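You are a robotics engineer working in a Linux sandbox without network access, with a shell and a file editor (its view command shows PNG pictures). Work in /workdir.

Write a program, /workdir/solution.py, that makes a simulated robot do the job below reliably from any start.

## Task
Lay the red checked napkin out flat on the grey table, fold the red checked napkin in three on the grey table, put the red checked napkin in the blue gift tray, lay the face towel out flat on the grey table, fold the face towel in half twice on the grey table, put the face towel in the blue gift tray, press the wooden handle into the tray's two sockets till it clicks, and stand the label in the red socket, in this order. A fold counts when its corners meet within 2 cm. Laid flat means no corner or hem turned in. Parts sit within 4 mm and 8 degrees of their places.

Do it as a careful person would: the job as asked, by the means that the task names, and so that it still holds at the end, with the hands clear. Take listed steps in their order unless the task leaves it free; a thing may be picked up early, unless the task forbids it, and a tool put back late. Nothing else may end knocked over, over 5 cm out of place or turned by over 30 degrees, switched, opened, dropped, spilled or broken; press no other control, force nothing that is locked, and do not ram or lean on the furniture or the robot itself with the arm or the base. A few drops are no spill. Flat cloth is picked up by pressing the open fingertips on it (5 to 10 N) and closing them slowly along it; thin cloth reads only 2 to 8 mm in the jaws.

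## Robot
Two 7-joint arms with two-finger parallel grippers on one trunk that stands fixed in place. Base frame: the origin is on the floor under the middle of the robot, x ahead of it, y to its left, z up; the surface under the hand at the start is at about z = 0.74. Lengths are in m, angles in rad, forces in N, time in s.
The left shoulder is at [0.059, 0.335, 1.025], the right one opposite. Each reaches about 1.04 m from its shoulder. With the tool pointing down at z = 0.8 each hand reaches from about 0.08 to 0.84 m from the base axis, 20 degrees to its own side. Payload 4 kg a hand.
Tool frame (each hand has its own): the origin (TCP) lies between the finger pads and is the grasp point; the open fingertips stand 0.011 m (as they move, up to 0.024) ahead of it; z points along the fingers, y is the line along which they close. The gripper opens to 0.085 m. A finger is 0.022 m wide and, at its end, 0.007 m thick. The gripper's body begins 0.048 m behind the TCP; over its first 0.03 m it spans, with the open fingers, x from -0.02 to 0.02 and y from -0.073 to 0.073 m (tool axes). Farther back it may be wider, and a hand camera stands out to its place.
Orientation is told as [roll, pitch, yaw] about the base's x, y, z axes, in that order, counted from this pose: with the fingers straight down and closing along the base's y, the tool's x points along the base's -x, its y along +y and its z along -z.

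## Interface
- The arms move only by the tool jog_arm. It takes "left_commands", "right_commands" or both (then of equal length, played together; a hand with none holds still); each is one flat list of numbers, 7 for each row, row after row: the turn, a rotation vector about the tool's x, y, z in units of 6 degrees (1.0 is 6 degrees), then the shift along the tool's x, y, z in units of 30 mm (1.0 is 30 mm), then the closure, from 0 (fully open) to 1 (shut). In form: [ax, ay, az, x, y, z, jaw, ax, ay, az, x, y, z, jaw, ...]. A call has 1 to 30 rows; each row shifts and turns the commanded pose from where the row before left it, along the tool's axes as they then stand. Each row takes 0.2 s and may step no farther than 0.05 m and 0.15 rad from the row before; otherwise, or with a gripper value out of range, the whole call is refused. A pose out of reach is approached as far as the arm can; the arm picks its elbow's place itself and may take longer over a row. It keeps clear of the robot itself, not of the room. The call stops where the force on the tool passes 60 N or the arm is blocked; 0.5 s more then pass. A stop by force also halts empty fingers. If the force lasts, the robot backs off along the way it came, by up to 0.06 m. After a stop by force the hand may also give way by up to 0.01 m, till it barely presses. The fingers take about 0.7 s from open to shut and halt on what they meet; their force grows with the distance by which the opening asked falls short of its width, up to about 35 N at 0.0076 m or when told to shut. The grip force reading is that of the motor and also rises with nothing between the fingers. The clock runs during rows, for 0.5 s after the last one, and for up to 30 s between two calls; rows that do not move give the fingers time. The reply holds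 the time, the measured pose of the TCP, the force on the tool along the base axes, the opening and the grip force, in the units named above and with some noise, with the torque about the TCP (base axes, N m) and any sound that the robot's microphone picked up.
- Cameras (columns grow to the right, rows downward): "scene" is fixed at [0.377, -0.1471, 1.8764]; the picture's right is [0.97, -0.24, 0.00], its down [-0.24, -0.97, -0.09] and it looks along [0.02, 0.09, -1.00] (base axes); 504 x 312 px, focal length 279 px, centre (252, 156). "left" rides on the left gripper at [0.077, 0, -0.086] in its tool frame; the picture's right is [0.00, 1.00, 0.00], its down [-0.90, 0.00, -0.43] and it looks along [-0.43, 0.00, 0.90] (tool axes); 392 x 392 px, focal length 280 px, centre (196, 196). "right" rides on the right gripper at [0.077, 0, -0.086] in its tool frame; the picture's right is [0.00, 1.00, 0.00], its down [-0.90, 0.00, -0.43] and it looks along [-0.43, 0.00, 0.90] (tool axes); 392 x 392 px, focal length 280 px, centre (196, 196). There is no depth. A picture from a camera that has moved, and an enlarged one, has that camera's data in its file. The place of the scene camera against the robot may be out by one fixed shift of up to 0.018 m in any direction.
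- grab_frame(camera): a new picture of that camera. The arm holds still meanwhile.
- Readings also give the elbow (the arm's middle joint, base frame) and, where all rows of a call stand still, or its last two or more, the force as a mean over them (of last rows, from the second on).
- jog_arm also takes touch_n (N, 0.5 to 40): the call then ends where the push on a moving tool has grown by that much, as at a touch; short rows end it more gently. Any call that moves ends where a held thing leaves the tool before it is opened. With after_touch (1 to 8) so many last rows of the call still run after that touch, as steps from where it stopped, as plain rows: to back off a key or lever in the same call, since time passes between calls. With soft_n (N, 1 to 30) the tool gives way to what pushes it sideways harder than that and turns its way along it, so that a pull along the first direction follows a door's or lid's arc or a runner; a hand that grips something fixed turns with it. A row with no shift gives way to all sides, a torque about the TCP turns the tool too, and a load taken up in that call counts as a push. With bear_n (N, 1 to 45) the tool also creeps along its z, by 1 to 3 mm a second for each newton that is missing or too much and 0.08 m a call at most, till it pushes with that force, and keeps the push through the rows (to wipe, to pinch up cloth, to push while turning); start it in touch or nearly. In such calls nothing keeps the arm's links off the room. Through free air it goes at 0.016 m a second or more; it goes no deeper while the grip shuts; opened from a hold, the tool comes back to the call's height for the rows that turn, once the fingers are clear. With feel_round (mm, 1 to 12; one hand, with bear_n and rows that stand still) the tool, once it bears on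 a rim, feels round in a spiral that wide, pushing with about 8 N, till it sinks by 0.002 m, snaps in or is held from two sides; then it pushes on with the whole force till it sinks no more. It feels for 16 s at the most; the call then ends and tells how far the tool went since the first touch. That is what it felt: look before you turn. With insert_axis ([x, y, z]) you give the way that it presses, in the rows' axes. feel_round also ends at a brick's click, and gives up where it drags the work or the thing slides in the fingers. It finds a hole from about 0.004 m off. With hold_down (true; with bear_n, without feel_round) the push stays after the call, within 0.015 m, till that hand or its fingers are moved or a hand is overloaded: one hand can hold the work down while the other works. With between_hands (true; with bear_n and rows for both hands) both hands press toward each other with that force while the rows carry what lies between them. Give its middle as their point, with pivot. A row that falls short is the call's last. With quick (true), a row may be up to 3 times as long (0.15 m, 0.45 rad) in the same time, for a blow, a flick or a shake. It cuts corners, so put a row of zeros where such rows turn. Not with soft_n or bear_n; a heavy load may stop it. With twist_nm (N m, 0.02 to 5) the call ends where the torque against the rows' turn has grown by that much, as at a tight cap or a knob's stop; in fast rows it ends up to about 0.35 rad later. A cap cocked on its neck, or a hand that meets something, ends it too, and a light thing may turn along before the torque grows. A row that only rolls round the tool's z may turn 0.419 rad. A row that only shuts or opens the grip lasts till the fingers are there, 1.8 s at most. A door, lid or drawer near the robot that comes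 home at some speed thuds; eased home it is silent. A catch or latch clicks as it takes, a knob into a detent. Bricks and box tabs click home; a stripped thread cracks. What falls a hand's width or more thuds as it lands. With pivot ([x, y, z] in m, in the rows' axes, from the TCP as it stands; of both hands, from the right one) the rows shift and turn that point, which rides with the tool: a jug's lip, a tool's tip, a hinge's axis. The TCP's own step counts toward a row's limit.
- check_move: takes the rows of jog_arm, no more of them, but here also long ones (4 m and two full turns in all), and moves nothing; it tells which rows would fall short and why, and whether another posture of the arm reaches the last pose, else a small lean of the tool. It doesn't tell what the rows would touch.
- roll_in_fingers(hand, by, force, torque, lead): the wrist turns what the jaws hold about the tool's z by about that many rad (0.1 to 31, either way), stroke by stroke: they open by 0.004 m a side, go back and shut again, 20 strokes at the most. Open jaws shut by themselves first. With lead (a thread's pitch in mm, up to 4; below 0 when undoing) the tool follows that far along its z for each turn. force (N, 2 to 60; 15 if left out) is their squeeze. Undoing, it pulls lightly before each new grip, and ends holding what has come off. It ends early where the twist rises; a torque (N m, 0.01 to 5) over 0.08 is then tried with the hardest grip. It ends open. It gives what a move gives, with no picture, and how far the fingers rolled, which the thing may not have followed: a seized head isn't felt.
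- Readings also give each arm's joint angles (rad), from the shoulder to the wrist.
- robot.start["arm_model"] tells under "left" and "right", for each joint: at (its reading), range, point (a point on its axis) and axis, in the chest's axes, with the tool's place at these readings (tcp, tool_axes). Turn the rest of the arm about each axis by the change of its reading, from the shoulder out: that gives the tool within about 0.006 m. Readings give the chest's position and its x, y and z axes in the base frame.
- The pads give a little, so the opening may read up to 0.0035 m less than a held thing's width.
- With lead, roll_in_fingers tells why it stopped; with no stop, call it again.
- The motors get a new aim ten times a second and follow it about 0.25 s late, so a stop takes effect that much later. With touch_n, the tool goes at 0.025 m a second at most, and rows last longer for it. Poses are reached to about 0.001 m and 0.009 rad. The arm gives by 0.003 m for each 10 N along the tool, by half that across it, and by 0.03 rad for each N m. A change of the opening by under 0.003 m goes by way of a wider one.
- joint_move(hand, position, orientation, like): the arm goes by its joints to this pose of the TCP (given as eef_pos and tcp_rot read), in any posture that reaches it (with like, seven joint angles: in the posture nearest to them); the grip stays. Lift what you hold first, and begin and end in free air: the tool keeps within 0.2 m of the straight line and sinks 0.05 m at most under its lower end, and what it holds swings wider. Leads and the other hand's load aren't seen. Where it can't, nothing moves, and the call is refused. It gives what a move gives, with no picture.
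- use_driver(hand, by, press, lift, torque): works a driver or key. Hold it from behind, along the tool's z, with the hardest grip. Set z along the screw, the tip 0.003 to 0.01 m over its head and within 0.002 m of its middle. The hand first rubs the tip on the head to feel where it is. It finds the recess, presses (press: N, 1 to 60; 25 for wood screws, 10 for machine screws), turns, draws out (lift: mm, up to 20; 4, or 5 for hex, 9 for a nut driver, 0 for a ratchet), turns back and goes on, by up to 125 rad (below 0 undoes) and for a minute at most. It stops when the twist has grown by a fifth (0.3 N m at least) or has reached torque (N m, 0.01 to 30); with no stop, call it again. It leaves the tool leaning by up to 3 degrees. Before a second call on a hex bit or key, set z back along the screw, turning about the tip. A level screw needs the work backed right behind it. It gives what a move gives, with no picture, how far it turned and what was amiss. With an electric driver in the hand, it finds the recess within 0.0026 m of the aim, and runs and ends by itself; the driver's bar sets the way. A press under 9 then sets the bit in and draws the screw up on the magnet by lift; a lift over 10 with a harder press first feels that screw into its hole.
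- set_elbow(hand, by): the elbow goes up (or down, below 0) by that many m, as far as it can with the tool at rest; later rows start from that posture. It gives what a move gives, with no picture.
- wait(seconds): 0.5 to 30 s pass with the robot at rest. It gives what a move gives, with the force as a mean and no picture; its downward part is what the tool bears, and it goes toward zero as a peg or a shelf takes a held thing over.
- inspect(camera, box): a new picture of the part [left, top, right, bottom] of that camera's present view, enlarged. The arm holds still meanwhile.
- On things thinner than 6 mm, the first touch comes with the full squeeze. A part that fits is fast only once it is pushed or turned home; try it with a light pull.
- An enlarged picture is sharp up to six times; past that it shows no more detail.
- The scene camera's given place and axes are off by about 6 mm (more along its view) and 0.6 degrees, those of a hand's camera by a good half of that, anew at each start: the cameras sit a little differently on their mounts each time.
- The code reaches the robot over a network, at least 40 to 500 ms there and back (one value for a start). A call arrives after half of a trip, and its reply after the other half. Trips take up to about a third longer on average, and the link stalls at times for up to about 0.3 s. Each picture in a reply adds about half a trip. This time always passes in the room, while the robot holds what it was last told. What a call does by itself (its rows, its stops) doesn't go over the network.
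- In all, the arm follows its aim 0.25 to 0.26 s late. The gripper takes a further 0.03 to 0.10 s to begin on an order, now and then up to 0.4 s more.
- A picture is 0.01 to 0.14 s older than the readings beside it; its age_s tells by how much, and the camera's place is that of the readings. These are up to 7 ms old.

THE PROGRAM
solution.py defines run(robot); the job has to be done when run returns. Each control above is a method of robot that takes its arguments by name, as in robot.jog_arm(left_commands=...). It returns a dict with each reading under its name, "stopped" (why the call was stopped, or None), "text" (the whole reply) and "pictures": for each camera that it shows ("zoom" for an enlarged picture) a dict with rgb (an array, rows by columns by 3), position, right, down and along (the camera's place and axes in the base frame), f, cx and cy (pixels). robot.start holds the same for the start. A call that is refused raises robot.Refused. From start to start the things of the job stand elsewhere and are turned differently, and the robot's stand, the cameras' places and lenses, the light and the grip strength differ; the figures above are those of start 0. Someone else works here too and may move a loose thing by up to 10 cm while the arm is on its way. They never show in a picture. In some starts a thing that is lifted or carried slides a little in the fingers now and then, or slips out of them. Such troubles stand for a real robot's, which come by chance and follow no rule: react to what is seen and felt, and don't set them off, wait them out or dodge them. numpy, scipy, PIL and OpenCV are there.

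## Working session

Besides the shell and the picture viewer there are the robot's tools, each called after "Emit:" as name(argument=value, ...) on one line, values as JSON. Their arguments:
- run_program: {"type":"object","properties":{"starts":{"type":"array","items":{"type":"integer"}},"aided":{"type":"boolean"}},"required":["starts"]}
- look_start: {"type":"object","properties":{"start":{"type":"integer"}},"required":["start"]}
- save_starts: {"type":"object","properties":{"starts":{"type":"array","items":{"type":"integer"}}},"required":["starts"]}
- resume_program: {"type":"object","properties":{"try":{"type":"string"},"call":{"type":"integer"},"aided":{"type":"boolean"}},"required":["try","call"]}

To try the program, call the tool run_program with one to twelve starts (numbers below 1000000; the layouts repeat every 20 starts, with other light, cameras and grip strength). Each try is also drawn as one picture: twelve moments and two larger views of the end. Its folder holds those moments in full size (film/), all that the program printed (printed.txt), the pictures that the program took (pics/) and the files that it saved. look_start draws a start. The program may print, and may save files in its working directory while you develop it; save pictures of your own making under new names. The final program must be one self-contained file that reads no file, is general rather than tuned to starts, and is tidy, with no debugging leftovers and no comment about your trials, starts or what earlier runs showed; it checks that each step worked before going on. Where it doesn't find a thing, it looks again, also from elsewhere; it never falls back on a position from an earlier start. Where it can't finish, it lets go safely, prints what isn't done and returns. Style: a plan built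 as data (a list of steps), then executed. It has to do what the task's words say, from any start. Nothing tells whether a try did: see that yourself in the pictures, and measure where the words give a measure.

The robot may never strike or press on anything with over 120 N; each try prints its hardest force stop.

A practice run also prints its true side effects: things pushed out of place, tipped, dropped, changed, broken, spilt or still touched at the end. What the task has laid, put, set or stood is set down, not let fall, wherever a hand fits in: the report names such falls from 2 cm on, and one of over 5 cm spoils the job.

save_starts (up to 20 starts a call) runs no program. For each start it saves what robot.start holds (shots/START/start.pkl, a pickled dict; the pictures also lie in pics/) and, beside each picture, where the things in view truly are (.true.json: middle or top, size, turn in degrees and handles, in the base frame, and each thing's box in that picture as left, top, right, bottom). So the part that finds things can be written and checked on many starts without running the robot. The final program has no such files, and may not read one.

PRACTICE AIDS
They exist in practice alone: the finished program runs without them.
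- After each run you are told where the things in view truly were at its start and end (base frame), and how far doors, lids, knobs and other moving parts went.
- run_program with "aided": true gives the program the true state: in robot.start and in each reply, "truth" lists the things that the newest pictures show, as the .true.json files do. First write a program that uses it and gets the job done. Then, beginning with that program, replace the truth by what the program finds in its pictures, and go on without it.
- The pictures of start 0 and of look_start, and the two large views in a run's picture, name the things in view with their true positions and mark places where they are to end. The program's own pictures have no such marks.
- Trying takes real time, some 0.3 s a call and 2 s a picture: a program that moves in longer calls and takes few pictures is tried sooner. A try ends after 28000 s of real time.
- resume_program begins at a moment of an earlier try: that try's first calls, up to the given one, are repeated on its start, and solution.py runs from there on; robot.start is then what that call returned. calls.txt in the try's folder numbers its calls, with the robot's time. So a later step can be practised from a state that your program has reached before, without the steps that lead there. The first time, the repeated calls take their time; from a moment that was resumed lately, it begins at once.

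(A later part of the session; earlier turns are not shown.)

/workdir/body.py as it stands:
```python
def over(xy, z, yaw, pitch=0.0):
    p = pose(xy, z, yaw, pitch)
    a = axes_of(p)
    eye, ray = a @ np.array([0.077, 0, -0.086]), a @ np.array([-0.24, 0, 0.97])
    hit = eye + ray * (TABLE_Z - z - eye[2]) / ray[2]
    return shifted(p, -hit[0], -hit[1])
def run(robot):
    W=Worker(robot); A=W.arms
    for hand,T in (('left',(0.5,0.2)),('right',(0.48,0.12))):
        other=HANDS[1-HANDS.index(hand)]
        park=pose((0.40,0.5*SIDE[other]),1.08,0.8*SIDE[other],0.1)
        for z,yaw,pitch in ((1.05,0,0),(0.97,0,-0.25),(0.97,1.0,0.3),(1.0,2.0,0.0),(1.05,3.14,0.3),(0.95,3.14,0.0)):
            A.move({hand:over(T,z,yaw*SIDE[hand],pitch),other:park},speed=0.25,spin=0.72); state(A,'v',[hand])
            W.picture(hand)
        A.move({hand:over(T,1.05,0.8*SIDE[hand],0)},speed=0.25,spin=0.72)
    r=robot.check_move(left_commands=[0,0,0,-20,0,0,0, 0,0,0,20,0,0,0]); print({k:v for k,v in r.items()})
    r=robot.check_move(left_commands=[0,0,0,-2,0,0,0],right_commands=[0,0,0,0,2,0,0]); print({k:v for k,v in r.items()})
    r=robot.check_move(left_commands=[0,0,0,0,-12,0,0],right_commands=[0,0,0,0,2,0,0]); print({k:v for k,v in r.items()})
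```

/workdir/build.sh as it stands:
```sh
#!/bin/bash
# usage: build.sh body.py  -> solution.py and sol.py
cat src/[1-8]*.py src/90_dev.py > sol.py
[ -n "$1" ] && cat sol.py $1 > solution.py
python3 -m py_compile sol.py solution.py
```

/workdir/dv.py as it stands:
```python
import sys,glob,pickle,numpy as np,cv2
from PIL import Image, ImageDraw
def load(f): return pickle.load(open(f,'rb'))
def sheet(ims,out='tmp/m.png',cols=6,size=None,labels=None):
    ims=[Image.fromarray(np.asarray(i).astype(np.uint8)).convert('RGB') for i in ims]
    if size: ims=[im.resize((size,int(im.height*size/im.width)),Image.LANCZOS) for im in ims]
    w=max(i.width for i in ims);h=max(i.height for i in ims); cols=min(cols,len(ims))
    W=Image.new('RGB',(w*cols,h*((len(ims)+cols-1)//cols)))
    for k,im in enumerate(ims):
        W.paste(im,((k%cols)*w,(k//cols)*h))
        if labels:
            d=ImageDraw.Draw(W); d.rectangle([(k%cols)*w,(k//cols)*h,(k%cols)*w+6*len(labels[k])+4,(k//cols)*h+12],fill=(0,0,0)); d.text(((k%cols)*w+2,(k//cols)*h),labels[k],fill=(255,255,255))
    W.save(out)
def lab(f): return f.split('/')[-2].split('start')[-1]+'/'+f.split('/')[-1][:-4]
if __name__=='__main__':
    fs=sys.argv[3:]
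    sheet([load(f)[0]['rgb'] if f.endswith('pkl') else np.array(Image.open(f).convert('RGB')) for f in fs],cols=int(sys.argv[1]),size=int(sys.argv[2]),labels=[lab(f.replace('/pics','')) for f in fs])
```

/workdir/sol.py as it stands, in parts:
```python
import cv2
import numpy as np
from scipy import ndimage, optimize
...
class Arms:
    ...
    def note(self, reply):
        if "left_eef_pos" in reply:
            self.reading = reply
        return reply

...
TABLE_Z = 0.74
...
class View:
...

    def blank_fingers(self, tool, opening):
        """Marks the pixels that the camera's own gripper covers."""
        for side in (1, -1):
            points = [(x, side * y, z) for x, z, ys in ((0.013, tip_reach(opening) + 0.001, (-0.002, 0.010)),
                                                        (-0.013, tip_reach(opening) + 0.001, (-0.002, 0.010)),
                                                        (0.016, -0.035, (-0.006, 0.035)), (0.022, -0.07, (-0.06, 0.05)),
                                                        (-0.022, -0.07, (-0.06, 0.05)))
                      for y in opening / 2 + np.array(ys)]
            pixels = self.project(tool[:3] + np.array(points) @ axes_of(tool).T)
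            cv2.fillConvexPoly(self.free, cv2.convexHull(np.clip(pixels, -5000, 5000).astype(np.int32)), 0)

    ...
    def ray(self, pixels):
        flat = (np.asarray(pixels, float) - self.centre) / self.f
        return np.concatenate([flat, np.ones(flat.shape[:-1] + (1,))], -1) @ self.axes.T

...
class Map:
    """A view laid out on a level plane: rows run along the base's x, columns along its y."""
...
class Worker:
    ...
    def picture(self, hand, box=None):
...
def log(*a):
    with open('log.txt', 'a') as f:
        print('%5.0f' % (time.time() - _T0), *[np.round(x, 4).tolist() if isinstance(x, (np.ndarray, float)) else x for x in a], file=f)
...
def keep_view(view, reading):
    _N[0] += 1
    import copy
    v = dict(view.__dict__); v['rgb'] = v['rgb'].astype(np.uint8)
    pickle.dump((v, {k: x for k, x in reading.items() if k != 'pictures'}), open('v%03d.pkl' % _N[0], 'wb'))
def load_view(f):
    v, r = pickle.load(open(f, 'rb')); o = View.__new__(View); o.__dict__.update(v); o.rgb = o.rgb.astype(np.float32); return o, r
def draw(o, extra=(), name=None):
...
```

Emit:
run_program(starts=[0,3,9])

```text
start 0: the program ran to its end; ended at 38 s after 29 calls; force stops 0; side effects: none; picture: runs/010_start0/film.png
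truly, at the start (base frame, m): red checked napkin middle [0.412, 0.218, 0.767]; grey table top [0.605, -0.1, 0.74], turned -90.0 degrees; blue gift tray top [0.5, -0.415, 0.743], turned -90.0 degrees; face towel middle [0.636, 0.221, 0.76]; label middle [0.584, 0.062, 0.79], turned -76.0 degrees; tray handle middle [0.62, -0.093, 0.819], turned -76.0 degrees; woven table mat middle [0.394, 0.215, 0.741], turned -89.0 degrees; woven table mat middle [0.631, 0.247, 0.741], turned -86.0 degrees; trimmings holder middle [0.617, -0.069, 0.752], turned -76.0 degrees; gift tray middle [0.492, -0.415, 0.769], turned -90.0 degrees
truly, at the end (base frame, m): red checked napkin middle [0.412, 0.218, 0.767]; grey table top [0.605, -0.1, 0.74], turned -90.0 degrees; blue gift tray top [0.5, -0.415, 0.743], turned -90.0 degrees; face towel middle [0.636, 0.221, 0.76]; label middle [0.584, 0.062, 0.79], turned -76.0 degrees; tray handle middle [0.62, -0.093, 0.819], turned -76.0 degrees; woven table mat middle [0.394, 0.215, 0.741], turned -89.0 degrees; woven table mat middle [0.631, 0.247, 0.741], turned -86.0 degrees; trimmings holder middle [0.617, -0.069, 0.752], turned -76.0 degrees
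{'stopped': None, 'text': 'left hand would fall short: row 1, 2 (row 1: joint 6 at its end (1 is at the shoulder); short by 0.348 m and 0.0 rad; another posture of the arm reaches the last pose)', 'left hand would fall short': 'row 1, 2 (row 1: joint 6 at its end (1 is at the shoulder); short by 0.348 m and 0.0 rad; another posture of the arm reaches the last pose)', 'pictures': {}}
{'stopped': None, 'text': 'right hand would fall short: row 1 (row 1: the arm is stretched; short by 0.023 m and 0.0 rad; no clear posture reaches the last pose from here; it does with the tool turned by [0.175, -0.192, 0.0] rad about the base axes)', 'right hand would fall short': 'row 1 (row 1: the arm is stretched; short by 0.023 m and 0.0 rad; no clear posture reaches the last pose from here; it does with the tool turned by [0.175, -0.192, 0.0] rad about the base axes)', 'pictures': {}}
{'stopped': None, 'text': 'right hand would fall short: row 1 (row 1: joint 4, 6 at its end (1 is at the shoulder); short by 0.023 m and 0.0 rad; no clear posture reaches the last pose from here; it does with the tool turned by [0.175, -0.192, 0.0] rad about the base axes)', 'right hand would fall short': 'row 1 (row 1: joint 4, 6 at its end (1 is at the shoulder); short by 0.023 m and 0.0 rad; no clear posture reaches the last pose from here; it does with the tool turned by [0.175, -0.192, 0.0] rad about the base axes)', 'pictures': {}}

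start 3: the program ran to its end; ended at 38 s after 29 calls; force stops 0; side effects: none; picture: runs/010_start3/film.png
truly, at the start (base frame, m): red checked napkin middle [0.412, 0.22, 0.768]; grey table top [0.605, -0.1, 0.74], turned -90.0 degrees; blue gift tray top [0.5, -0.415, 0.743], turned -90.0 degrees; face towel middle [0.638, 0.22, 0.76]; label middle [0.722, 0.054, 0.79], turned -98.0 degrees; tray handle middle [0.698, -0.103, 0.819], turned -98.0 degrees; woven table mat middle [0.624, 0.253, 0.741], turned -88.0 degrees; woven table mat middle [0.396, 0.236, 0.741], turned -95.0 degrees; trimmings holder middle [0.704, -0.079, 0.752], turned -98.0 degrees; gift tray middle [0.492, -0.415, 0.769], turned -90.0 degrees
truly, at the end (base frame, m): red checked napkin middle [0.412, 0.22, 0.768]; grey table top [0.605, -0.1, 0.74], turned -90.0 degrees; blue gift tray top [0.5, -0.415, 0.743], turned -90.0 degrees; face towel middle [0.638, 0.22, 0.76]; label middle [0.722, 0.054, 0.79], turned -98.0 degrees; tray handle middle [0.698, -0.103, 0.819], turned -98.0 degrees; woven table mat middle [0.396, 0.236, 0.741], turned -95.0 degrees; woven table mat middle [0.624, 0.253, 0.741], turned -88.0 degrees; trimmings holder middle [0.704, -0.079, 0.752], turned -98.0 degrees
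{'stopped': None, 'text': 'left hand would fall short: row 1, 2 (row 1: joint 6 at its end (1 is at the shoulder); short by 0.35 m and 0.0 rad; another posture of the arm reaches the last pose)', 'left hand would fall short': 'row 1, 2 (row 1: joint 6 at its end (1 is at the shoulder); short by 0.35 m and 0.0 rad; another posture of the arm reaches the last pose)', 'pictures': {}}
{'stopped': None, 'text': 'right hand would fall short: row 1 (row 1: joint 4 at its end (1 is at the shoulder); short by 0.023 m and 0.0 rad; no clear posture reaches the last pose from here; it does with the tool turned by [0.175, -0.192, 0.0] rad about the base axes)', 'right hand would fall short': 'row 1 (row 1: joint 4 at its end (1 is at the shoulder); short by 0.023 m and 0.0 rad; no clear posture reaches the last pose from here; it does with the tool turned by [0.175, -0.192, 0.0] rad about the base axes)', 'pictures': {}}
{'stopped': None, 'text': 'right hand would fall short: row 1 (row 1: joint 4, 6 at its end (1 is at the shoulder); short by 0.023 m and 0.0 rad; no clear posture reaches the last pose from here; it does with the tool turned by [0.175, -0.192, 0.0] rad about the base axes)', 'right hand would fall short': 'row 1 (row 1: joint 4, 6 at its end (1 is at the shoulder); short by 0.023 m and 0.0 rad; no clear posture reaches the last pose from here; it does with the tool turned by [0.175, -0.192, 0.0] rad about the base axes)', 'pictures': {}}

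start 9: the program ran to its end; ended at 40 s after 29 calls; force stops 0; side effects: none; picture: runs/010_start9/film.png
truly, at the start (base frame, m): red checked napkin middle [0.409, 0.225, 0.765]; grey table top [0.605, -0.1, 0.74], turned -90.0 degrees; blue gift tray top [0.5, -0.415, 0.743], turned -90.0 degrees; face towel middle [0.636, 0.224, 0.762]; label middle [0.52, 0.059, 0.79], turned -75.0 degrees; tray handle middle [0.559, -0.095, 0.819], turned -75.0 degrees; woven table mat middle [0.403, 0.247, 0.741], turned -97.0 degrees; woven table mat middle [0.633, 0.237, 0.741], turned -92.0 degrees; trimmings holder middle [0.556, -0.071, 0.752], turned -75.0 degrees; gift tray middle [0.492, -0.415, 0.769], turned -90.0 degrees; woven caddy middle [0.84, 0.39, 0.795], turned -86.0 degrees
truly, at the end (base frame, m): red checked napkin middle [0.409, 0.225, 0.765]; grey table top [0.605, -0.1, 0.74], turned -90.0 degrees; blue gift tray top [0.5, -0.415, 0.743], turned -90.0 degrees; face towel middle [0.636, 0.224, 0.762]; label middle [0.52, 0.059, 0.79], turned -75.0 degrees; tray handle middle [0.559, -0.095, 0.819], turned -75.0 degrees; woven table mat middle [0.403, 0.247, 0.741], turned -97.0 degrees; woven table mat middle [0.633, 0.237, 0.741], turned -92.0 degrees; trimmings holder middle [0.556, -0.071, 0.752], turned -75.0 degrees
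{'stopped': None, 'text': 'left hand would fall short: row 1, 2 (row 1: joint 6 at its end (1 is at the shoulder); short by 0.35 m and 0.0 rad; another posture of the arm reaches the last pose)', 'left hand would fall short': 'row 1, 2 (row 1: joint 6 at its end (1 is at the shoulder); short by 0.35 m and 0.0 rad; another posture of the arm reaches the last pose)', 'pictures': {}}
{'stopped': None, 'text': 'right hand would fall short: row 1 (row 1: joint 4 at its end (1 is at the shoulder); short by 0.023 m and 0.0 rad; no clear posture reaches the last pose from here; it does with the tool turned by [0.175, -0.192, 0.0] rad about the base axes)', 'right hand would fall short': 'row 1 (row 1: joint 4 at its end (1 is at the shoulder); short by 0.023 m and 0.0 rad; no clear posture reaches the last pose from here; it does with the tool turned by [0.175, -0.192, 0.0] rad about the base axes)', 'pictures': {}}
{'stopped': None, 'text': 'right hand would fall short: row 1 (row 1: joint 4, 6 at its end (1 is at the shoulder); short by 0.023 m and 0.0 rad; no clear posture reaches the last pose from here; it does with the tool turned by [0.175, -0.192, 0.0] rad about the base axes)', 'right hand would fall short': 'row 1 (row 1: joint 4, 6 at its end (1 is at the shoulder); short by 0.023 m and 0.0 rad; no clear posture reaches the last pose from here; it does with the tool turned by [0.175, -0.192, 0.0] rad about the base axes)', 'pictures': {}}
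```

```bash
cd /workdir && cat > src/25_calibrate.py <<'EOF'


# -------------------------------------------------------- camera calibration

def landmarks(view):
    grey = cv2.cvtColor(cv2.resize(view.rgb, None, fx=2, fy=2, interpolation=cv2.INTER_CUBIC).clip(0, 255).astype(np.uint8),
                        cv2.COLOR_RGB2GRAY)
    mask = cv2.resize(cv2.erode(view.free, np.ones((13, 13), np.uint8)), grey.shape[::-1], interpolation=cv2.INTER_NEAREST)
    keys, marks = cv2.SIFT_create(900, contrastThreshold=0.02, enable_precise_upscale=True).detectAndCompute(grey, mask)
    if len(keys) < 2:
        return np.zeros((0, 2)), np.zeros((0, 128), np.float32)
    return (np.array([k.pt for k in keys]) - 0.5) / 2, marks


def crossing(eye_a, ray_a, eye_b, ray_b):
    """Where two rays come nearest to each other, and the signed gap between them."""
    normal = np.cross(ray_a, ray_b)
    size = np.maximum(np.linalg.norm(normal, axis=-1, keepdims=True), 1e-9)
    along = (np.cross(eye_b - eye_a, ray_b) * normal).sum(-1, keepdims=True) / size ** 2
    gap = ((eye_b - eye_a) * normal).sum(-1, keepdims=True) / size
    return eye_a + along * ray_a + gap * normal / size / 2, gap[..., 0]


def mount_error(views):
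    """How a hand's camera sits on its mount (shift, then turn, in its own axes), from views of the table."""
    found = [landmarks(v) for v in views]
    pairs = []
    for a, b in itertools.combinations(range(len(views)), 2):
        (pixels_a, marks_a), (pixels_b, marks_b) = found[a], found[b]
        if min(len(pixels_a), len(pixels_b)) < 2:
            continue
        point, gap = crossing(views[a].eye, views[a].ray(pixels_a)[:, None], views[b].eye, views[b].ray(pixels_b)[None])
        unlike = np.sqrt(np.maximum((marks_a ** 2).sum(1)[:, None] + (marks_b ** 2).sum(1) - 2 * marks_a @ marks_b.T, 0))
        unlike[(np.abs(gap) > 0.022) | (np.abs(point[..., 2] - TABLE_Z - 0.03) > 0.09)] = 1e4
        for i, j in enumerate(unlike.argmin(1)):
            rivals = unlike[i][np.linalg.norm(pixels_b - pixels_b[j], axis=1) > 2]
            if unlike[i, j] < min(260, 0.75 * rivals.min(initial=1e4)):
                pairs.append([a, b, *pixels_a[i], *pixels_b[j]])
    if len(pairs) < 60:
        return None
    pairs = np.array(pairs)

    def gaps(error):
        eyes, rays = np.zeros((2, len(pairs), 3)), np.zeros((2, len(pairs), 3))
        for k, view in enumerate(views):
            view = view.remounted(error)
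            for side in (0, 1):
                mine = pairs[:, side] == k
                eyes[side, mine], rays[side, mine] = view.eye, view.ray(pairs[mine, 2 + 2 * side:4 + 2 * side])
        return np.r_[crossing(eyes[0], rays[0], eyes[1], rays[1])[1], error * 0.05]

    error = np.zeros(6)
    for scale in (0.004, 0.0015, 0.0005, 0.0003):
        error = optimize.least_squares(gaps, error, loss="cauchy", f_scale=scale, x_scale=0.003).x
    agreeing = np.abs(gaps(error)) < 0.0008
    log('calib', len(pairs), agreeing.sum(), np.median(np.abs(gaps(error))) * 1000, error * 1000)
    return error if agreeing.sum() >= 50 else None
EOF
python3 - <<'EOF'
import re
s=open('/workdir/src/20_view.py').read()
s=s.replace('''    def blank_fingers(''','''    def remounted(self, error):
        view = copy.copy(self)
        view.eye = self.eye + self.axes @ error[:3]
        view.axes = self.axes @ Rotation.from_rotvec(error[3:]).as_matrix()
        return view

    def blank_fingers(''')
open('/workdir/src/20_view.py','w').write(s)
s=open('/workdir/src/10_core.py').read()
s=s.replace('import cv2\n','import copy\nimport itertools\n\nimport cv2\n',1)
open('/workdir/src/10_core.py','w').write(s)
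EOF
./build.sh body.py; cat > t5.py <<'EOF'
from sol import *
import sol, glob, time
sol.log=lambda *a: print(*[np.round(x,2) if isinstance(x,(np.ndarray,float)) else x for x in a])
from dv import sheet
ims=[]
for s in (0,3,9):
    vs=[load_view(f)[0] for f in sorted(glob.glob(f'runs/010_start{s}/v*.pkl'))]
    for g in (vs[:6],vs[6:]):
        t=time.time(); e=mount_error(g); print(time.time()-t)
        mount_error(g[::2]); mount_error(g[1::2]); mount_error([g[i] for i in (0,1,2,5)])
        if s!=9:
          for ee in (np.zeros(6),e):
            ms=[Map(v.remounted(ee),0.743,(0.28,0.78),(0,0.4)) for v in g]
            ims.append(sum(m.rgb*m.seen[...,None] for m in ms)/np.maximum(1,sum(m.seen[...,None]*1. for m in ms)))
sheet(ims,cols=4)
EOF
python3 t5.py; grep -h "out of" runs/010_start*/log.txt | cut -c1-300
```

```text
calib 1677 1045 0.47 [-1.93 -1.88  4.74  2.84  9.42  3.76]
3.8732776641845703
calib 507 361 0.37 [-1.74 -1.39  3.18  3.51  8.61  4.96]
calib 185 119 0.44 [ 0.17 -7.53 16.28 -0.79 -1.02 19.68]
calib 655 392 0.52 [-1.92 -2.7   4.78  0.33  8.83  5.27]
calib 1654 1036 0.42 [-0.61 -1.82  6.33 -3.47  4.3   4.64]
3.93335223197937
calib 565 420 0.31 [-0.45 -1.86  6.9  -3.45  4.65  1.08]
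calib 170 59 1.99 [ -35.69  -28.41  132.72   11.85  265.   -431.31]
calib 701 460 0.4 [-0.93 -1.85  6.46 -3.35  5.23  4.56]
calib 1616 906 0.57 [-1.74 -1.96  1.26 -3.05  3.75 -4.33]
3.397437572479248
calib 419 340 0.26 [ -2.23  -1.66   3.66  -1.13   7.75 -17.6 ]
calib 275 65 3.24 [  -4.81  -80.24  334.31   94.33  174.53 -446.12]
calib 542 291 0.64 [-1.23 -2.54  2.11 -3.7   1.37 -0.44]
calib 1426 834 0.61 [ 0.25 -0.38  8.2  -1.37 -1.82  7.45]
3.6228878498077393
calib 487 358 0.31 [ 0.28 -2.59 14.13 -3.36 -0.04 -0.77]
calib 130 40 2.52 [  4.81 -47.79 209.14 -37.23 -48.26   0.53]
calib 576 353 0.48 [  2.4   -0.06  13.18   1.55 -11.12  16.27]
calib 1610 1139 0.33 [ 2.83 -0.18  2.5   1.67  3.6  -2.68]
2.9933509826660156
calib 594 432 0.31 [ 2.7  -0.52  4.24  1.56  3.68 -1.58]
calib 155 111 0.3 [2.42 2.27 0.44 6.07 4.07 2.12]
calib 613 419 0.32 [ 3.51 -0.29  2.6   1.56  0.73  2.09]
calib 1493 810 0.65 [ 4.52 -3.89 -5.66  2.15  0.48  7.66]
3.640749216079712
calib 423 196 1.2 [  -3.01  -24.33   76.6     2.26   54.1  -164.1 ]
calib 154 43 2.35 [   4.71  -29.76  146.84  -58.69    0.37 -155.7 ]
calib 581 347 0.5 [ 5.29 -3.4  -5.49  2.91 -1.56  6.84]
```

```bash
cd /workdir && cat > t6.py <<'EOF'
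from sol import *
import glob, pickle, os
np.set_printoptions(linewidth=200,suppress=True,precision=2)
def match(views):
    found = [landmarks(v) for v in views]
    pairs = []
    for a, b in itertools.combinations(range(len(views)), 2):
        (pixels_a, marks_a), (pixels_b, marks_b) = found[a], found[b]
        point, gap = crossing(views[a].eye, views[a].ray(pixels_a)[:, None], views[b].eye, views[b].ray(pixels_b)[None])
        unlike = np.sqrt(np.maximum((marks_a ** 2).sum(1)[:, None] + (marks_b ** 2).sum(1) - 2 * marks_a @ marks_b.T, 0))
        unlike[(np.abs(gap) > 0.022) | (np.abs(point[..., 2] - TABLE_Z - 0.03) > 0.09)] = 1e4
        for i, j in enumerate(unlike.argmin(1)):
            rivals = unlike[i][np.linalg.norm(pixels_b - pixels_b[j], axis=1) > 2]
            if unlike[i, j] < min(260, 0.75 * rivals.min(initial=1e4)):
                pairs.append([a, b, *pixels_a[i], *pixels_b[j]])
    return np.array(pairs)
def model(views,pairs,e,pts=False):
    eyes, rays = np.zeros((2, len(pairs), 3)), np.zeros((2, len(pairs), 3))
    for k, view in enumerate(views):
        view = view.remounted(e[:6])
        for side in (0, 1):
            mine = pairs[:, side] == k
            u=(pairs[mine, 2 + 2 * side:4 + 2 * side]-view.centre)/view.f
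            u=u*(1+e[6]+e[7]*(u**2).sum(1,keepdims=True))+e[8:10]
            eyes[side, mine], rays[side, mine] = view.eye, np.c_[u,np.ones(len(u))]@view.axes.T
    p,g=crossing(eyes[0], rays[0], eyes[1], rays[1])
    return (p,g) if pts else g
if __name__=='__main__':
  for s in (0,3,9):
    L=[load_view(f) for f in sorted(glob.glob(f'runs/010_start{s}/v*.pkl'))]
    vs=[l[0] for l in L]
    for g in (vs[:6],vs[6:]):
        pairs=match(g)
        for free in (6,7,8,10):
            e=np.zeros(free)
            f=lambda e: np.r_[model(g,pairs,np.r_[e,np.zeros(10-free)]),e*0.01]
            for scale in (0.004, 0.0015, 0.0005, 0.0003):
                e=optimize.least_squares(f,e,loss='cauchy',f_scale=scale,x_scale=0.003).x
            p,r=model(g,pairs,np.r_[e,np.zeros(10-free)],True)
            print(s,g[0].f,free,np.median(abs(r)).round(5)*1000,(abs(r)<0.0005).mean().round(2),e*1000)
        print({(a,b):(int(m.sum()),float(np.median(r[m]*1000).round(2)),float(np.median(abs(r[m])*1000).round(2))) for a,b in itertools.combinations(range(6),2) for m in [(pairs[:,0]==a)&(pairs[:,1]==b)] if m.any()})
EOF
python3 t6.py; cat runs/010_start0/pics/00[24]_left.json
```

```text
0 280.4 6 0.47 0.52 [-1.93 -1.87  4.74  2.85  9.39  3.93]
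0 280.4 7 0.23 0.81 [  -0.24  -67.32  318.52  156.71   -8.23  119.86 -977.05]
0 280.4 8 0.21000000000000002 0.8 [  -0.11  -80.1   396.81  158.3    -7.12  106.5  -973.54  -33.12]
0 280.4 10 0.21000000000000002 0.8 [  -0.11  -79.83  395.19    3.92   -6.81  101.66 -973.09  -33.91   -7.84 -155.34]
{(0, 1): (172, -0.28, 0.28), (0, 2): (127, 0.15, 0.15), (0, 3): (63, -1.7, 1.7), (0, 4): (158, -0.01, 0.01), (0, 5): (73, 0.21, 0.21), (1, 2): (78, -0.21, 0.21), (1, 3): (46, 0.46, 0.46), (1, 4): (82, -0.39, 0.39), (1, 5): (49, -0.15, 0.16), (2, 3): (163, -0.18, 0.18), (2, 4): (222, -0.01, 0.18), (2, 5): (156, 0.21, 0.21), (3, 4): (91, -0.13, 0.29), (3, 5): (90, -2.21, 2.21), (4, 5): (107, 0.14, 0.15)}
0 280.4 6 0.42000000000000004 0.53 [-0.61 -1.83  6.34 -3.48  4.28  4.73]
0 280.4 7 0.44 0.54 [-0.68 -2.42  6.83 -3.75  4.29  5.42 -6.02]
0 280.4 8 0.12999999999999998 0.69 [    1.4    -38.24   197.83   216.2     -3.94    -0.18 -1002.6      0.19]
0 280.4 10 0.15 0.75 [    2.04     4.77     0.17  -586.85 -1137.66     4.46  -966.28   -14.41  4029.35 -3214.97]
{(0, 1): (196, 0.11, 0.11), (0, 2): (143, 0.51, 0.51), (0, 3): (59, -0.31, 0.31), (0, 4): (219, 0.07, 0.07), (0, 5): (80, -0.06, 0.06), (1, 2): (66, 0.1, 0.25), (1, 3): (39, 0.59, 0.59), (1, 4): (72, 0.08, 0.08), (1, 5): (65, -0.08, 0.08), (2, 3): (103, 2.07, 2.07), (2, 4): (203, 0.8, 0.8), (2, 5): (151, 0.2, 0.2), (3, 4): (75, -0.04, 0.23), (3, 5): (66, 0.25, 0.25), (4, 5): (117, -0.13, 0.13)}
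3 280.4 6 0.57 0.48 [-1.75 -1.97  1.3  -3.05  3.85 -4.69]
3 280.4 7 0.13999999999999999 0.69 [   -0.26   -41.32   192.93   194.56    -2.48     1.91 -1002.09]
3 280.4 8 0.13999999999999999 0.69 [   -0.24   -40.21   187.32   194.57    -2.49     2.04 -1002.15     0.17]
3 280.4 10 0.13999999999999999 0.69 [   -0.69   -77.99   379.42     4.38    -1.34     2.3  -1002.81     5.62    -1.45  -192.29]
{(0, 1): (155, 1.86, 1.86), (0, 2): (89, 0.13, 0.13), (0, 3): (90, -0.34, 0.34), (0, 4): (150, 0.04, 0.04), (0, 5): (81, -0.05, 0.05), (1, 2): (47, 1.71, 1.71), (1, 3): (55, 2.23, 2.23), (1, 4): (65, 1.92, 1.92), (1, 5): (60, 1.8, 1.8), (2, 3): (126, 0.73, 0.73), (2, 4): (180, 0.14, 0.14), (2, 5): (110, 0.11, 0.11), (3, 4): (98, 0.16, 0.16), (3, 5): (160, 0.07, 0.07), (4, 5): (150, -0.1, 0.1)}
3 280.4 6 0.62 0.44 [ 0.26 -0.35  8.15 -1.31 -1.98  8.06]
3 280.4 7 0.35 0.62 [   0.99  -78.83  380.73  212.38  -19.79  289.94 -979.6 ]
3 280.4 8 0.27999999999999997 0.69 [   0.52  -69.95  341.54  206.7   -17.31  274.49 -959.65  -39.51]
3 280.4 10 0.21000000000000002 0.76 [    0.24   -64.56   315.71 -1103.87  -747.38   722.79  -550.05  -402.97   -15.6  -6603.34]
{(0, 1): (159, -0.13, 0.17), (0, 2): (118, 0.24, 0.3), (0, 3): (50, -0.19, 0.21), (0, 4): (208, -0.02, 0.06), (0, 5): (65, 0.1, 0.18), (1, 2): (49, 0.31, 0.31), (1, 3): (25, -1.01, 1.01), (1, 4): (51, -0.31, 0.32), (1, 5): (48, 0.01, 0.09), (2, 3): (96, -1.14, 1.14), (2, 4): (161, 0.02, 0.36), (2, 5): (137, 0.09, 0.09), (3, 4): (88, -0.19, 0.19), (3, 5): (57, -1.49, 1.49), (4, 5): (114, 0.12, 0.27)}
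9 280.4 6 0.33 0.6 [ 2.82 -0.18  2.54  1.69  3.67 -2.91]
9 280.4 7 0.33 0.61 [ 2.82 -0.35  2.59  1.96  3.41 -1.95 -3.98]
9 280.4 8 0.25999999999999995 0.67 [  -0.77  -77.47  377.84  188.87  -55.88  529.08 -956.58  -36.79]
9 280.4 10 0.25999999999999995 0.67 [  -0.77  -77.25  376.73   -0.56  -12.81  532.77 -955.58  -37.6   -91.84 -171.43]
{(0, 1): (172, -0.52, 0.52), (0, 2): (141, 0.67, 0.67), (0, 3): (44, 0.3, 0.3), (0, 4): (208, -0.0, 0.05), (0, 5): (55, 0.34, 0.4), (1, 2): (63, -0.06, 0.06), (1, 3): (21, 0.68, 0.68), (1, 4): (65, -0.46, 0.46), (1, 5): (40, 0.14, 0.24), (2, 3): (103, 0.1, 0.1), (2, 4): (245, 0.52, 0.52), (2, 5): (142, 0.1, 0.15), (3, 4): (99, 0.19, 0.29), (3, 5): (94, -0.12, 0.31), (4, 5): (118, 0.69, 0.69)}
9 280.4 6 0.66 0.43 [ 4.53 -3.88 -5.68  2.18  0.43  7.86]
9 280.4 7 0.29 0.62 [  -101.25   3019.02 -13704.76    216.57      2.62     41.68   -999.77]
9 280.4 8 0.17 0.81 [    1.03   -79.04   380.96   218.3    -27.89   332.93 -1031.38    24.37]
9 280.4 10 0.25999999999999995 0.7 [  -268.48   7322.43 -33640.04    113.46    390.72    206.35   -999.64     -0.14   -434.09    -68.07]
{(0, 1): (171, 0.42, 0.42), (0, 2): (133, -0.09, 0.18), (0, 3): (84, 0.39, 0.39), (0, 4): (178, 0.0, 0.08), (0, 5): (73, -0.48, 0.48), (1, 2): (57, 0.13, 0.17), (1, 3): (37, 1.5, 1.5), (1, 4): (35, 0.3, 0.6), (1, 5): (27, -0.16, 0.3), (2, 3): (145, -0.06, 0.12), (2, 4): (112, 0.44, 0.64), (2, 5): (120, 0.06, 0.15), (3, 4): (105, 0.04, 0.18), (3, 5): (90, -2.35, 2.35), (4, 5): (126, -0.4, 0.4)}
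{"position": [0.4017, 0.2011, 1.1367], "right": [-0.0, 1.0, -0.0], "down": [0.9027, 0.0001, 0.4303], "along": [0.4303, 0.0, -0.9027], "f": 280.4, "cx": 196.0, "cy": 196.0, "age_s": 0.05}{"position": [0.3401, 0.2023, 1.0364], "right": [-0.0018, 1.0, -0.0026], "down": [0.7709, 0.003, 0.637], "along": [0.637, -0.0009, -0.7709], "f": 280.4, "cx": 196.0, "cy": 196.0, "age_s": 0.05}
```

```bash
cd /workdir && python3 - <<'EOF'
s=open('body.py').read()
s=s.replace("            W.picture(hand)\n","            W.picture(hand); A.note(robot.wait(seconds=1.0)); W.picture(hand)\n")
s=s[:s.index("    r=robot.check_move")]
open('body.py','w').write(s)
EOF
./build.sh body.py; cat runs/010_start3/log.txt | cut -c1-200; for f in runs/010_start3/pics/0*_left.json; do python3 -c "import json,sys; print(json.load(open('$f')).get('age_s'),end=' ')"; done
```

```text
    3 v left t 2.4 p [0.478, 0.201, 1.05, 0.0, -0.002, 0.0] err [-0.9, 0.9, 0.1, 0.0, -2.0, 0.0] F [-0.1, 0.5, 0.4] open 0.0851 q [-0.1, 0.4, -0.6, 1.5, 0.2, 1.4, 2.6]  
    5 v left t 4.0 p [0.437, 0.199, 0.969, -0.003, -0.246, -0.002] err [-1.1, -0.8, -0.8, -3.0, 4.0, -2.0] F [0.2, -0.9, -0.1] open 0.0851 q [-0.3, 0.2, -0.8, 2.0, 0.4, 0.8, 2.4]  
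    9 v left t 6.8 p [0.535, 0.257, 0.97, 1.005, 0.302, 0.003] err [-1.3, 0.2, -0.4, 5.0, 2.0, 3.0] F [0.4, -0.3, 0.7] open 0.0851 q [-0.3, 0.7, -0.6, 1.3, 0.1, 1.4, 2.0]  
   13 v left t 9.4 p [0.502, 0.192, 0.999, 2.002, -0.002, 0.0] err [-1.4, -0.5, -1.0, 2.0, -2.0, 0.0] F [-0.8, 0.0, -1.5] open 0.0851 q [0.1, 0.4, -0.3, 1.5, 0.1, 1.2, 0.7]  
   17 v left t 12.2 p [0.426, 0.2, 1.049, 3.138, 0.304, 0.002] err [-1.5, -0.6, -0.6, -2.0, 4.0, 2.0] F [-0.2, -0.1, 1.8] open 0.0851 q [0.2, 0.0, -0.2, 1.9, 0.2, 1.0, -0.5]  
   19 v left t 13.8 p [0.496, 0.2, 0.949, 3.138, -0.005, 0.004] err [-0.2, -0.2, -1.4, -2.0, -5.0, 4.0] F [-1.1, 0.1, -0.5] open 0.0851 q [0.2, 0.4, -0.2, 1.6, 0.1, 1.1, -0.4]  
   28 v right t 21.8 p [0.459, 0.119, 1.049, -0.003, -0.005, -0.002] err [-0.3, -0.7, -1.3, -3.0, -5.0, -2.0] F [-0.6, -1.2, -0.7] open 0.085 q [0.6, 0.8, -0.6, 0.7, 0.4, 1.7, 2.1]  
   30 v right t 23.4 p [0.418, 0.12, 0.97, 0.0, -0.249, 0.003] err [-0.3, 0.0, -0.4, 0.0, 1.0, 3.0] F [0.4, -0.7, -0.7] open 0.085 q [0.7, 0.7, -0.5, 1.3, 0.6, 1.2, 1.8]  
   34 v right t 26.2 p [0.516, 0.064, 0.971, -1.005, 0.304, -0.002] err [-0.2, 0.4, 0.6, -5.0, 4.0, -2.0] F [0.3, 0.4, 0.1] open 0.085 q [0.3, 0.8, -0.5, 1.0, 0.1, 1.3, 1.4]  
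   37 v right t 28.8 p [0.484, 0.128, 1.0, -2.0, 0.001, 0.001] err [-0.1, -0.3, -0.5, 0.0, 1.0, 1.0] F [-0.4, -0.5, 0.4] open 0.085 q [0.8, 0.8, -0.2, 0.7, 0.1, 1.6, 0.3]  
   40 v right t 31.6 p [0.408, 0.12, 1.05, -3.145, 0.3, -0.003] err [0.1, 0.3, 0.1, -5.2, 0.0, -3.0] F [-0.7, 0.6, 0.5] open 0.085 q [1.1, 0.5, 0.1, 1.2, 0.2, 1.3, -1.1]  
   42 v right t 33.1 p [0.476, 0.121, 0.95, -3.14, -0.004, 0.0] err [-0.1, 1.2, 0.1, 0.0, -4.0, 0.0] F [0.5, 0.1, 0.3] open 0.085 q [0.8, 0.8, 0.0, 0.9, -0.0, 1.4, -0.8]  
0.116 0.114 0.111 0.111 0.12 0.113 0.101 
```

Emit:
run_program(starts=[3])

```text
start 3: the program ran to its end; ended at 60 s after 50 calls; force stops 0; side effects: none; picture: runs/011_start3/film.png
truly, at the start (base frame, m): red checked napkin middle [0.412, 0.22, 0.768]; grey table top [0.605, -0.1, 0.74], turned -90.0 degrees; blue gift tray top [0.5, -0.415, 0.743], turned -90.0 degrees; face towel middle [0.638, 0.22, 0.76]; label middle [0.722, 0.054, 0.79], turned -98.0 degrees; tray handle middle [0.698, -0.103, 0.819], turned -98.0 degrees; woven table mat middle [0.624, 0.253, 0.741], turned -88.0 degrees; woven table mat middle [0.396, 0.236, 0.741], turned -95.0 degrees; trimmings holder middle [0.704, -0.079, 0.752], turned -98.0 degrees; gift tray middle [0.492, -0.415, 0.769], turned -90.0 degrees
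truly, at the end (base frame, m): red checked napkin middle [0.412, 0.22, 0.768]; grey table top [0.605, -0.1, 0.74], turned -90.0 degrees; blue gift tray top [0.5, -0.415, 0.743], turned -90.0 degrees; face towel middle [0.638, 0.22, 0.76]; label middle [0.722, 0.054, 0.79], turned -98.0 degrees; tray handle middle [0.698, -0.103, 0.819], turned -98.0 degrees; woven table mat middle [0.396, 0.236, 0.741], turned -95.0 degrees; woven table mat middle [0.624, 0.253, 0.741], turned -88.0 degrees; trimmings holder middle [0.704, -0.079, 0.752], turned -98.0 degrees
```

```bash
cd /workdir && cat > t7.py <<'EOF'
from t6 import *
L=[load_view(f) for f in sorted(glob.glob('runs/011_start3/v*.pkl'))]
vs=[l[0] for l in L]
for a,b in zip(vs[::2],vs[1::2]):
    ga,gb=[cv2.cvtColor(v.rgb,cv2.COLOR_RGB2GRAY)[:240] for v in (a,b)]
    print((b.eye-a.eye)*1000, Rotation.from_matrix(a.axes.T@b.axes).as_rotvec()*1000, np.round(cv2.phaseCorrelate(ga,gb)[0],2))
for g in (vs[0:12:2],vs[1:12:2],vs[12::2],vs[13::2]):
    pairs=match(g); e=np.zeros(6)
    f=lambda e: np.r_[model(g,pairs,np.r_[e,np.zeros(4)]),e*0.01]
    for scale in (0.004, 0.0015, 0.0005, 0.0003):
        e=optimize.least_squares(f,e,loss='cauchy',f_scale=scale,x_scale=0.003).x
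    p,r=model(g,pairs,np.r_[e,np.zeros(4)],True)
    print(np.median(abs(r)).round(5)*1000,(abs(r)<0.0005).mean().round(2),e*1000)
    print({(a,b):(float(np.median(r[m]*1000).round(1))) for a,b in itertools.combinations(range(6),2) for m in [(pairs[:,0]==a)&(pairs[:,1]==b)] if m.any()})
EOF
python3 t7.py
```

```text
[ 0.1  0.  -0.2] [ 0.58 -0.   -0.  ] [0.05 0.09]
[0.2 0.  0.1] [ 0.5  -0.22 -0.32] [0.17 0.01]
[-0.2 -0.1  0.1] [-1.04 -0.73  0.78] [-0.02 -0.18]
[-0.1  0.3 -0.1] [ 0.15 -0.1   0.64] [ 0.12 -0.11]
[ 0.2  0.1 -0.2] [-0.71 -0.22  0.23] [ 0.26 -0.19]
[-0.3 -0.5  0.2] [1.9  0.29 0.59] [-0.2  -0.01]
[-0.1  0.1 -0.1] [ 0.   -0.1  -0.07] [-0.01  0.07]
[ 0.  -0.1  0.2] [-0.28  0.21  0.03] [-0.07 -0.06]
[-0.2  0.1 -0.1] [-0.48  0.18 -0.53] [0.09 0.08]
[-0.1  0.   0.1] [ 0.34  0.31 -0.93] [ 0.12 -0.17]
[0.1 0.1 0. ] [-0.61  0.9  -0.69] [-0.09 -0.24]
[ 0.4 -0.6 -0.2] [-5.76 -5.11 -2.26] [ 0.88 -1.14]
0.61 0.46 [-1.52 -2.16  3.11 -2.63  3.08 -3.69]
{(0, 1): 0.2, (0, 2): 0.1, (0, 3): -0.1, (0, 4): 0.1, (0, 5): -0.4, (1, 2): 0.4, (1, 3): -0.4, (1, 4): 0.1, (1, 5): -1.8, (2, 3): 0.1, (2, 4): 0.0, (2, 5): 0.0, (3, 4): -0.2, (3, 5): 0.1, (4, 5): -0.1}
0.61 0.46 [ -2.27  -1.57   1.3   -2.06   6.1  -11.04]
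{(0, 1): 0.2, (0, 2): 0.1, (0, 3): -0.0, (0, 4): 0.1, (0, 5): -0.1, (1, 2): 0.9, (1, 3): 0.1, (1, 4): -0.1, (1, 5): 0.1, (2, 3): -0.1, (2, 4): -0.1, (2, 5): -0.0, (3, 4): -0.3, (3, 5): -0.8, (4, 5): -0.0}
0.5199999999999999 0.49 [-0.11 -1.25  9.91 -2.79  1.42 -3.16]
{(0, 1): 0.1, (0, 2): -0.0, (0, 3): -8.5, (0, 4): 0.0, (0, 5): 0.0, (1, 2): -0.2, (1, 3): -0.3, (1, 4): 0.1, (1, 5): -0.4, (2, 3): -0.3, (2, 4): 0.0, (2, 5): -0.1, (3, 4): -0.0, (3, 5): 0.4, (4, 5): -0.2}
0.45 0.53 [ 0.48 -1.62  9.99 -3.58 -0.42 -1.92]
{(0, 1): 0.1, (0, 2): -0.0, (0, 3): -0.4, (0, 4): -0.0, (0, 5): 0.2, (1, 2): -0.1, (1, 3): -0.1, (1, 4): 0.2, (1, 5): 0.3, (2, 3): 0.3, (2, 4): -0.1, (2, 5): 0.1, (3, 4): 0.0, (3, 5): -0.1, (4, 5): -0.0}
```

```bash
cd /workdir && cat > t7.py <<'EOF'
from t6 import *
from dv import sheet
L=[load_view(f) for f in sorted(glob.glob('runs/011_start3/v*.pkl'))]
vs=[l[0] for l in L]
g=vs[1:12:2]
pairs=match(g); e=np.zeros(6)
f=lambda e: np.r_[model(g,pairs,np.r_[e,np.zeros(4)]),e*0.01]
for scale in (0.004, 0.0015, 0.0005, 0.0003):
    e=optimize.least_squares(f,e,loss='cauchy',f_scale=scale,x_scale=0.003).x
p,r=model(g,pairs,np.r_[e,np.zeros(4)],True)
print(np.histogram(r*1000,[-30,-5,-3,-2,-1,-.5,-.2,0,.2,.5,1,2,3,5,30])[0])
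ims=[]
for a,b in ((0,1),(0,2),(0,4),(2,4),(2,5),(3,5)):
    im=cv2.resize(g[a].rgb.astype(np.uint8),None,fx=1.5,fy=1.5); m=(pairs[:,0]==a)&(pairs[:,1]==b)
    for q,rr in zip(pairs[m],r[m]):
        cv2.putText(im,'%d'%round(rr*1e4),(int(q[2]*1.5),int(q[3]*1.5)),0,0.35,(0,0,0) if abs(rr)<0.003 else (255,0,255),1)
    ims.append(im)
sheet(ims,cols=3)
EOF
python3 t7.py
```

```text
[261  39  27  44  79 185 209 198 153 102  32  17  36 237]
```

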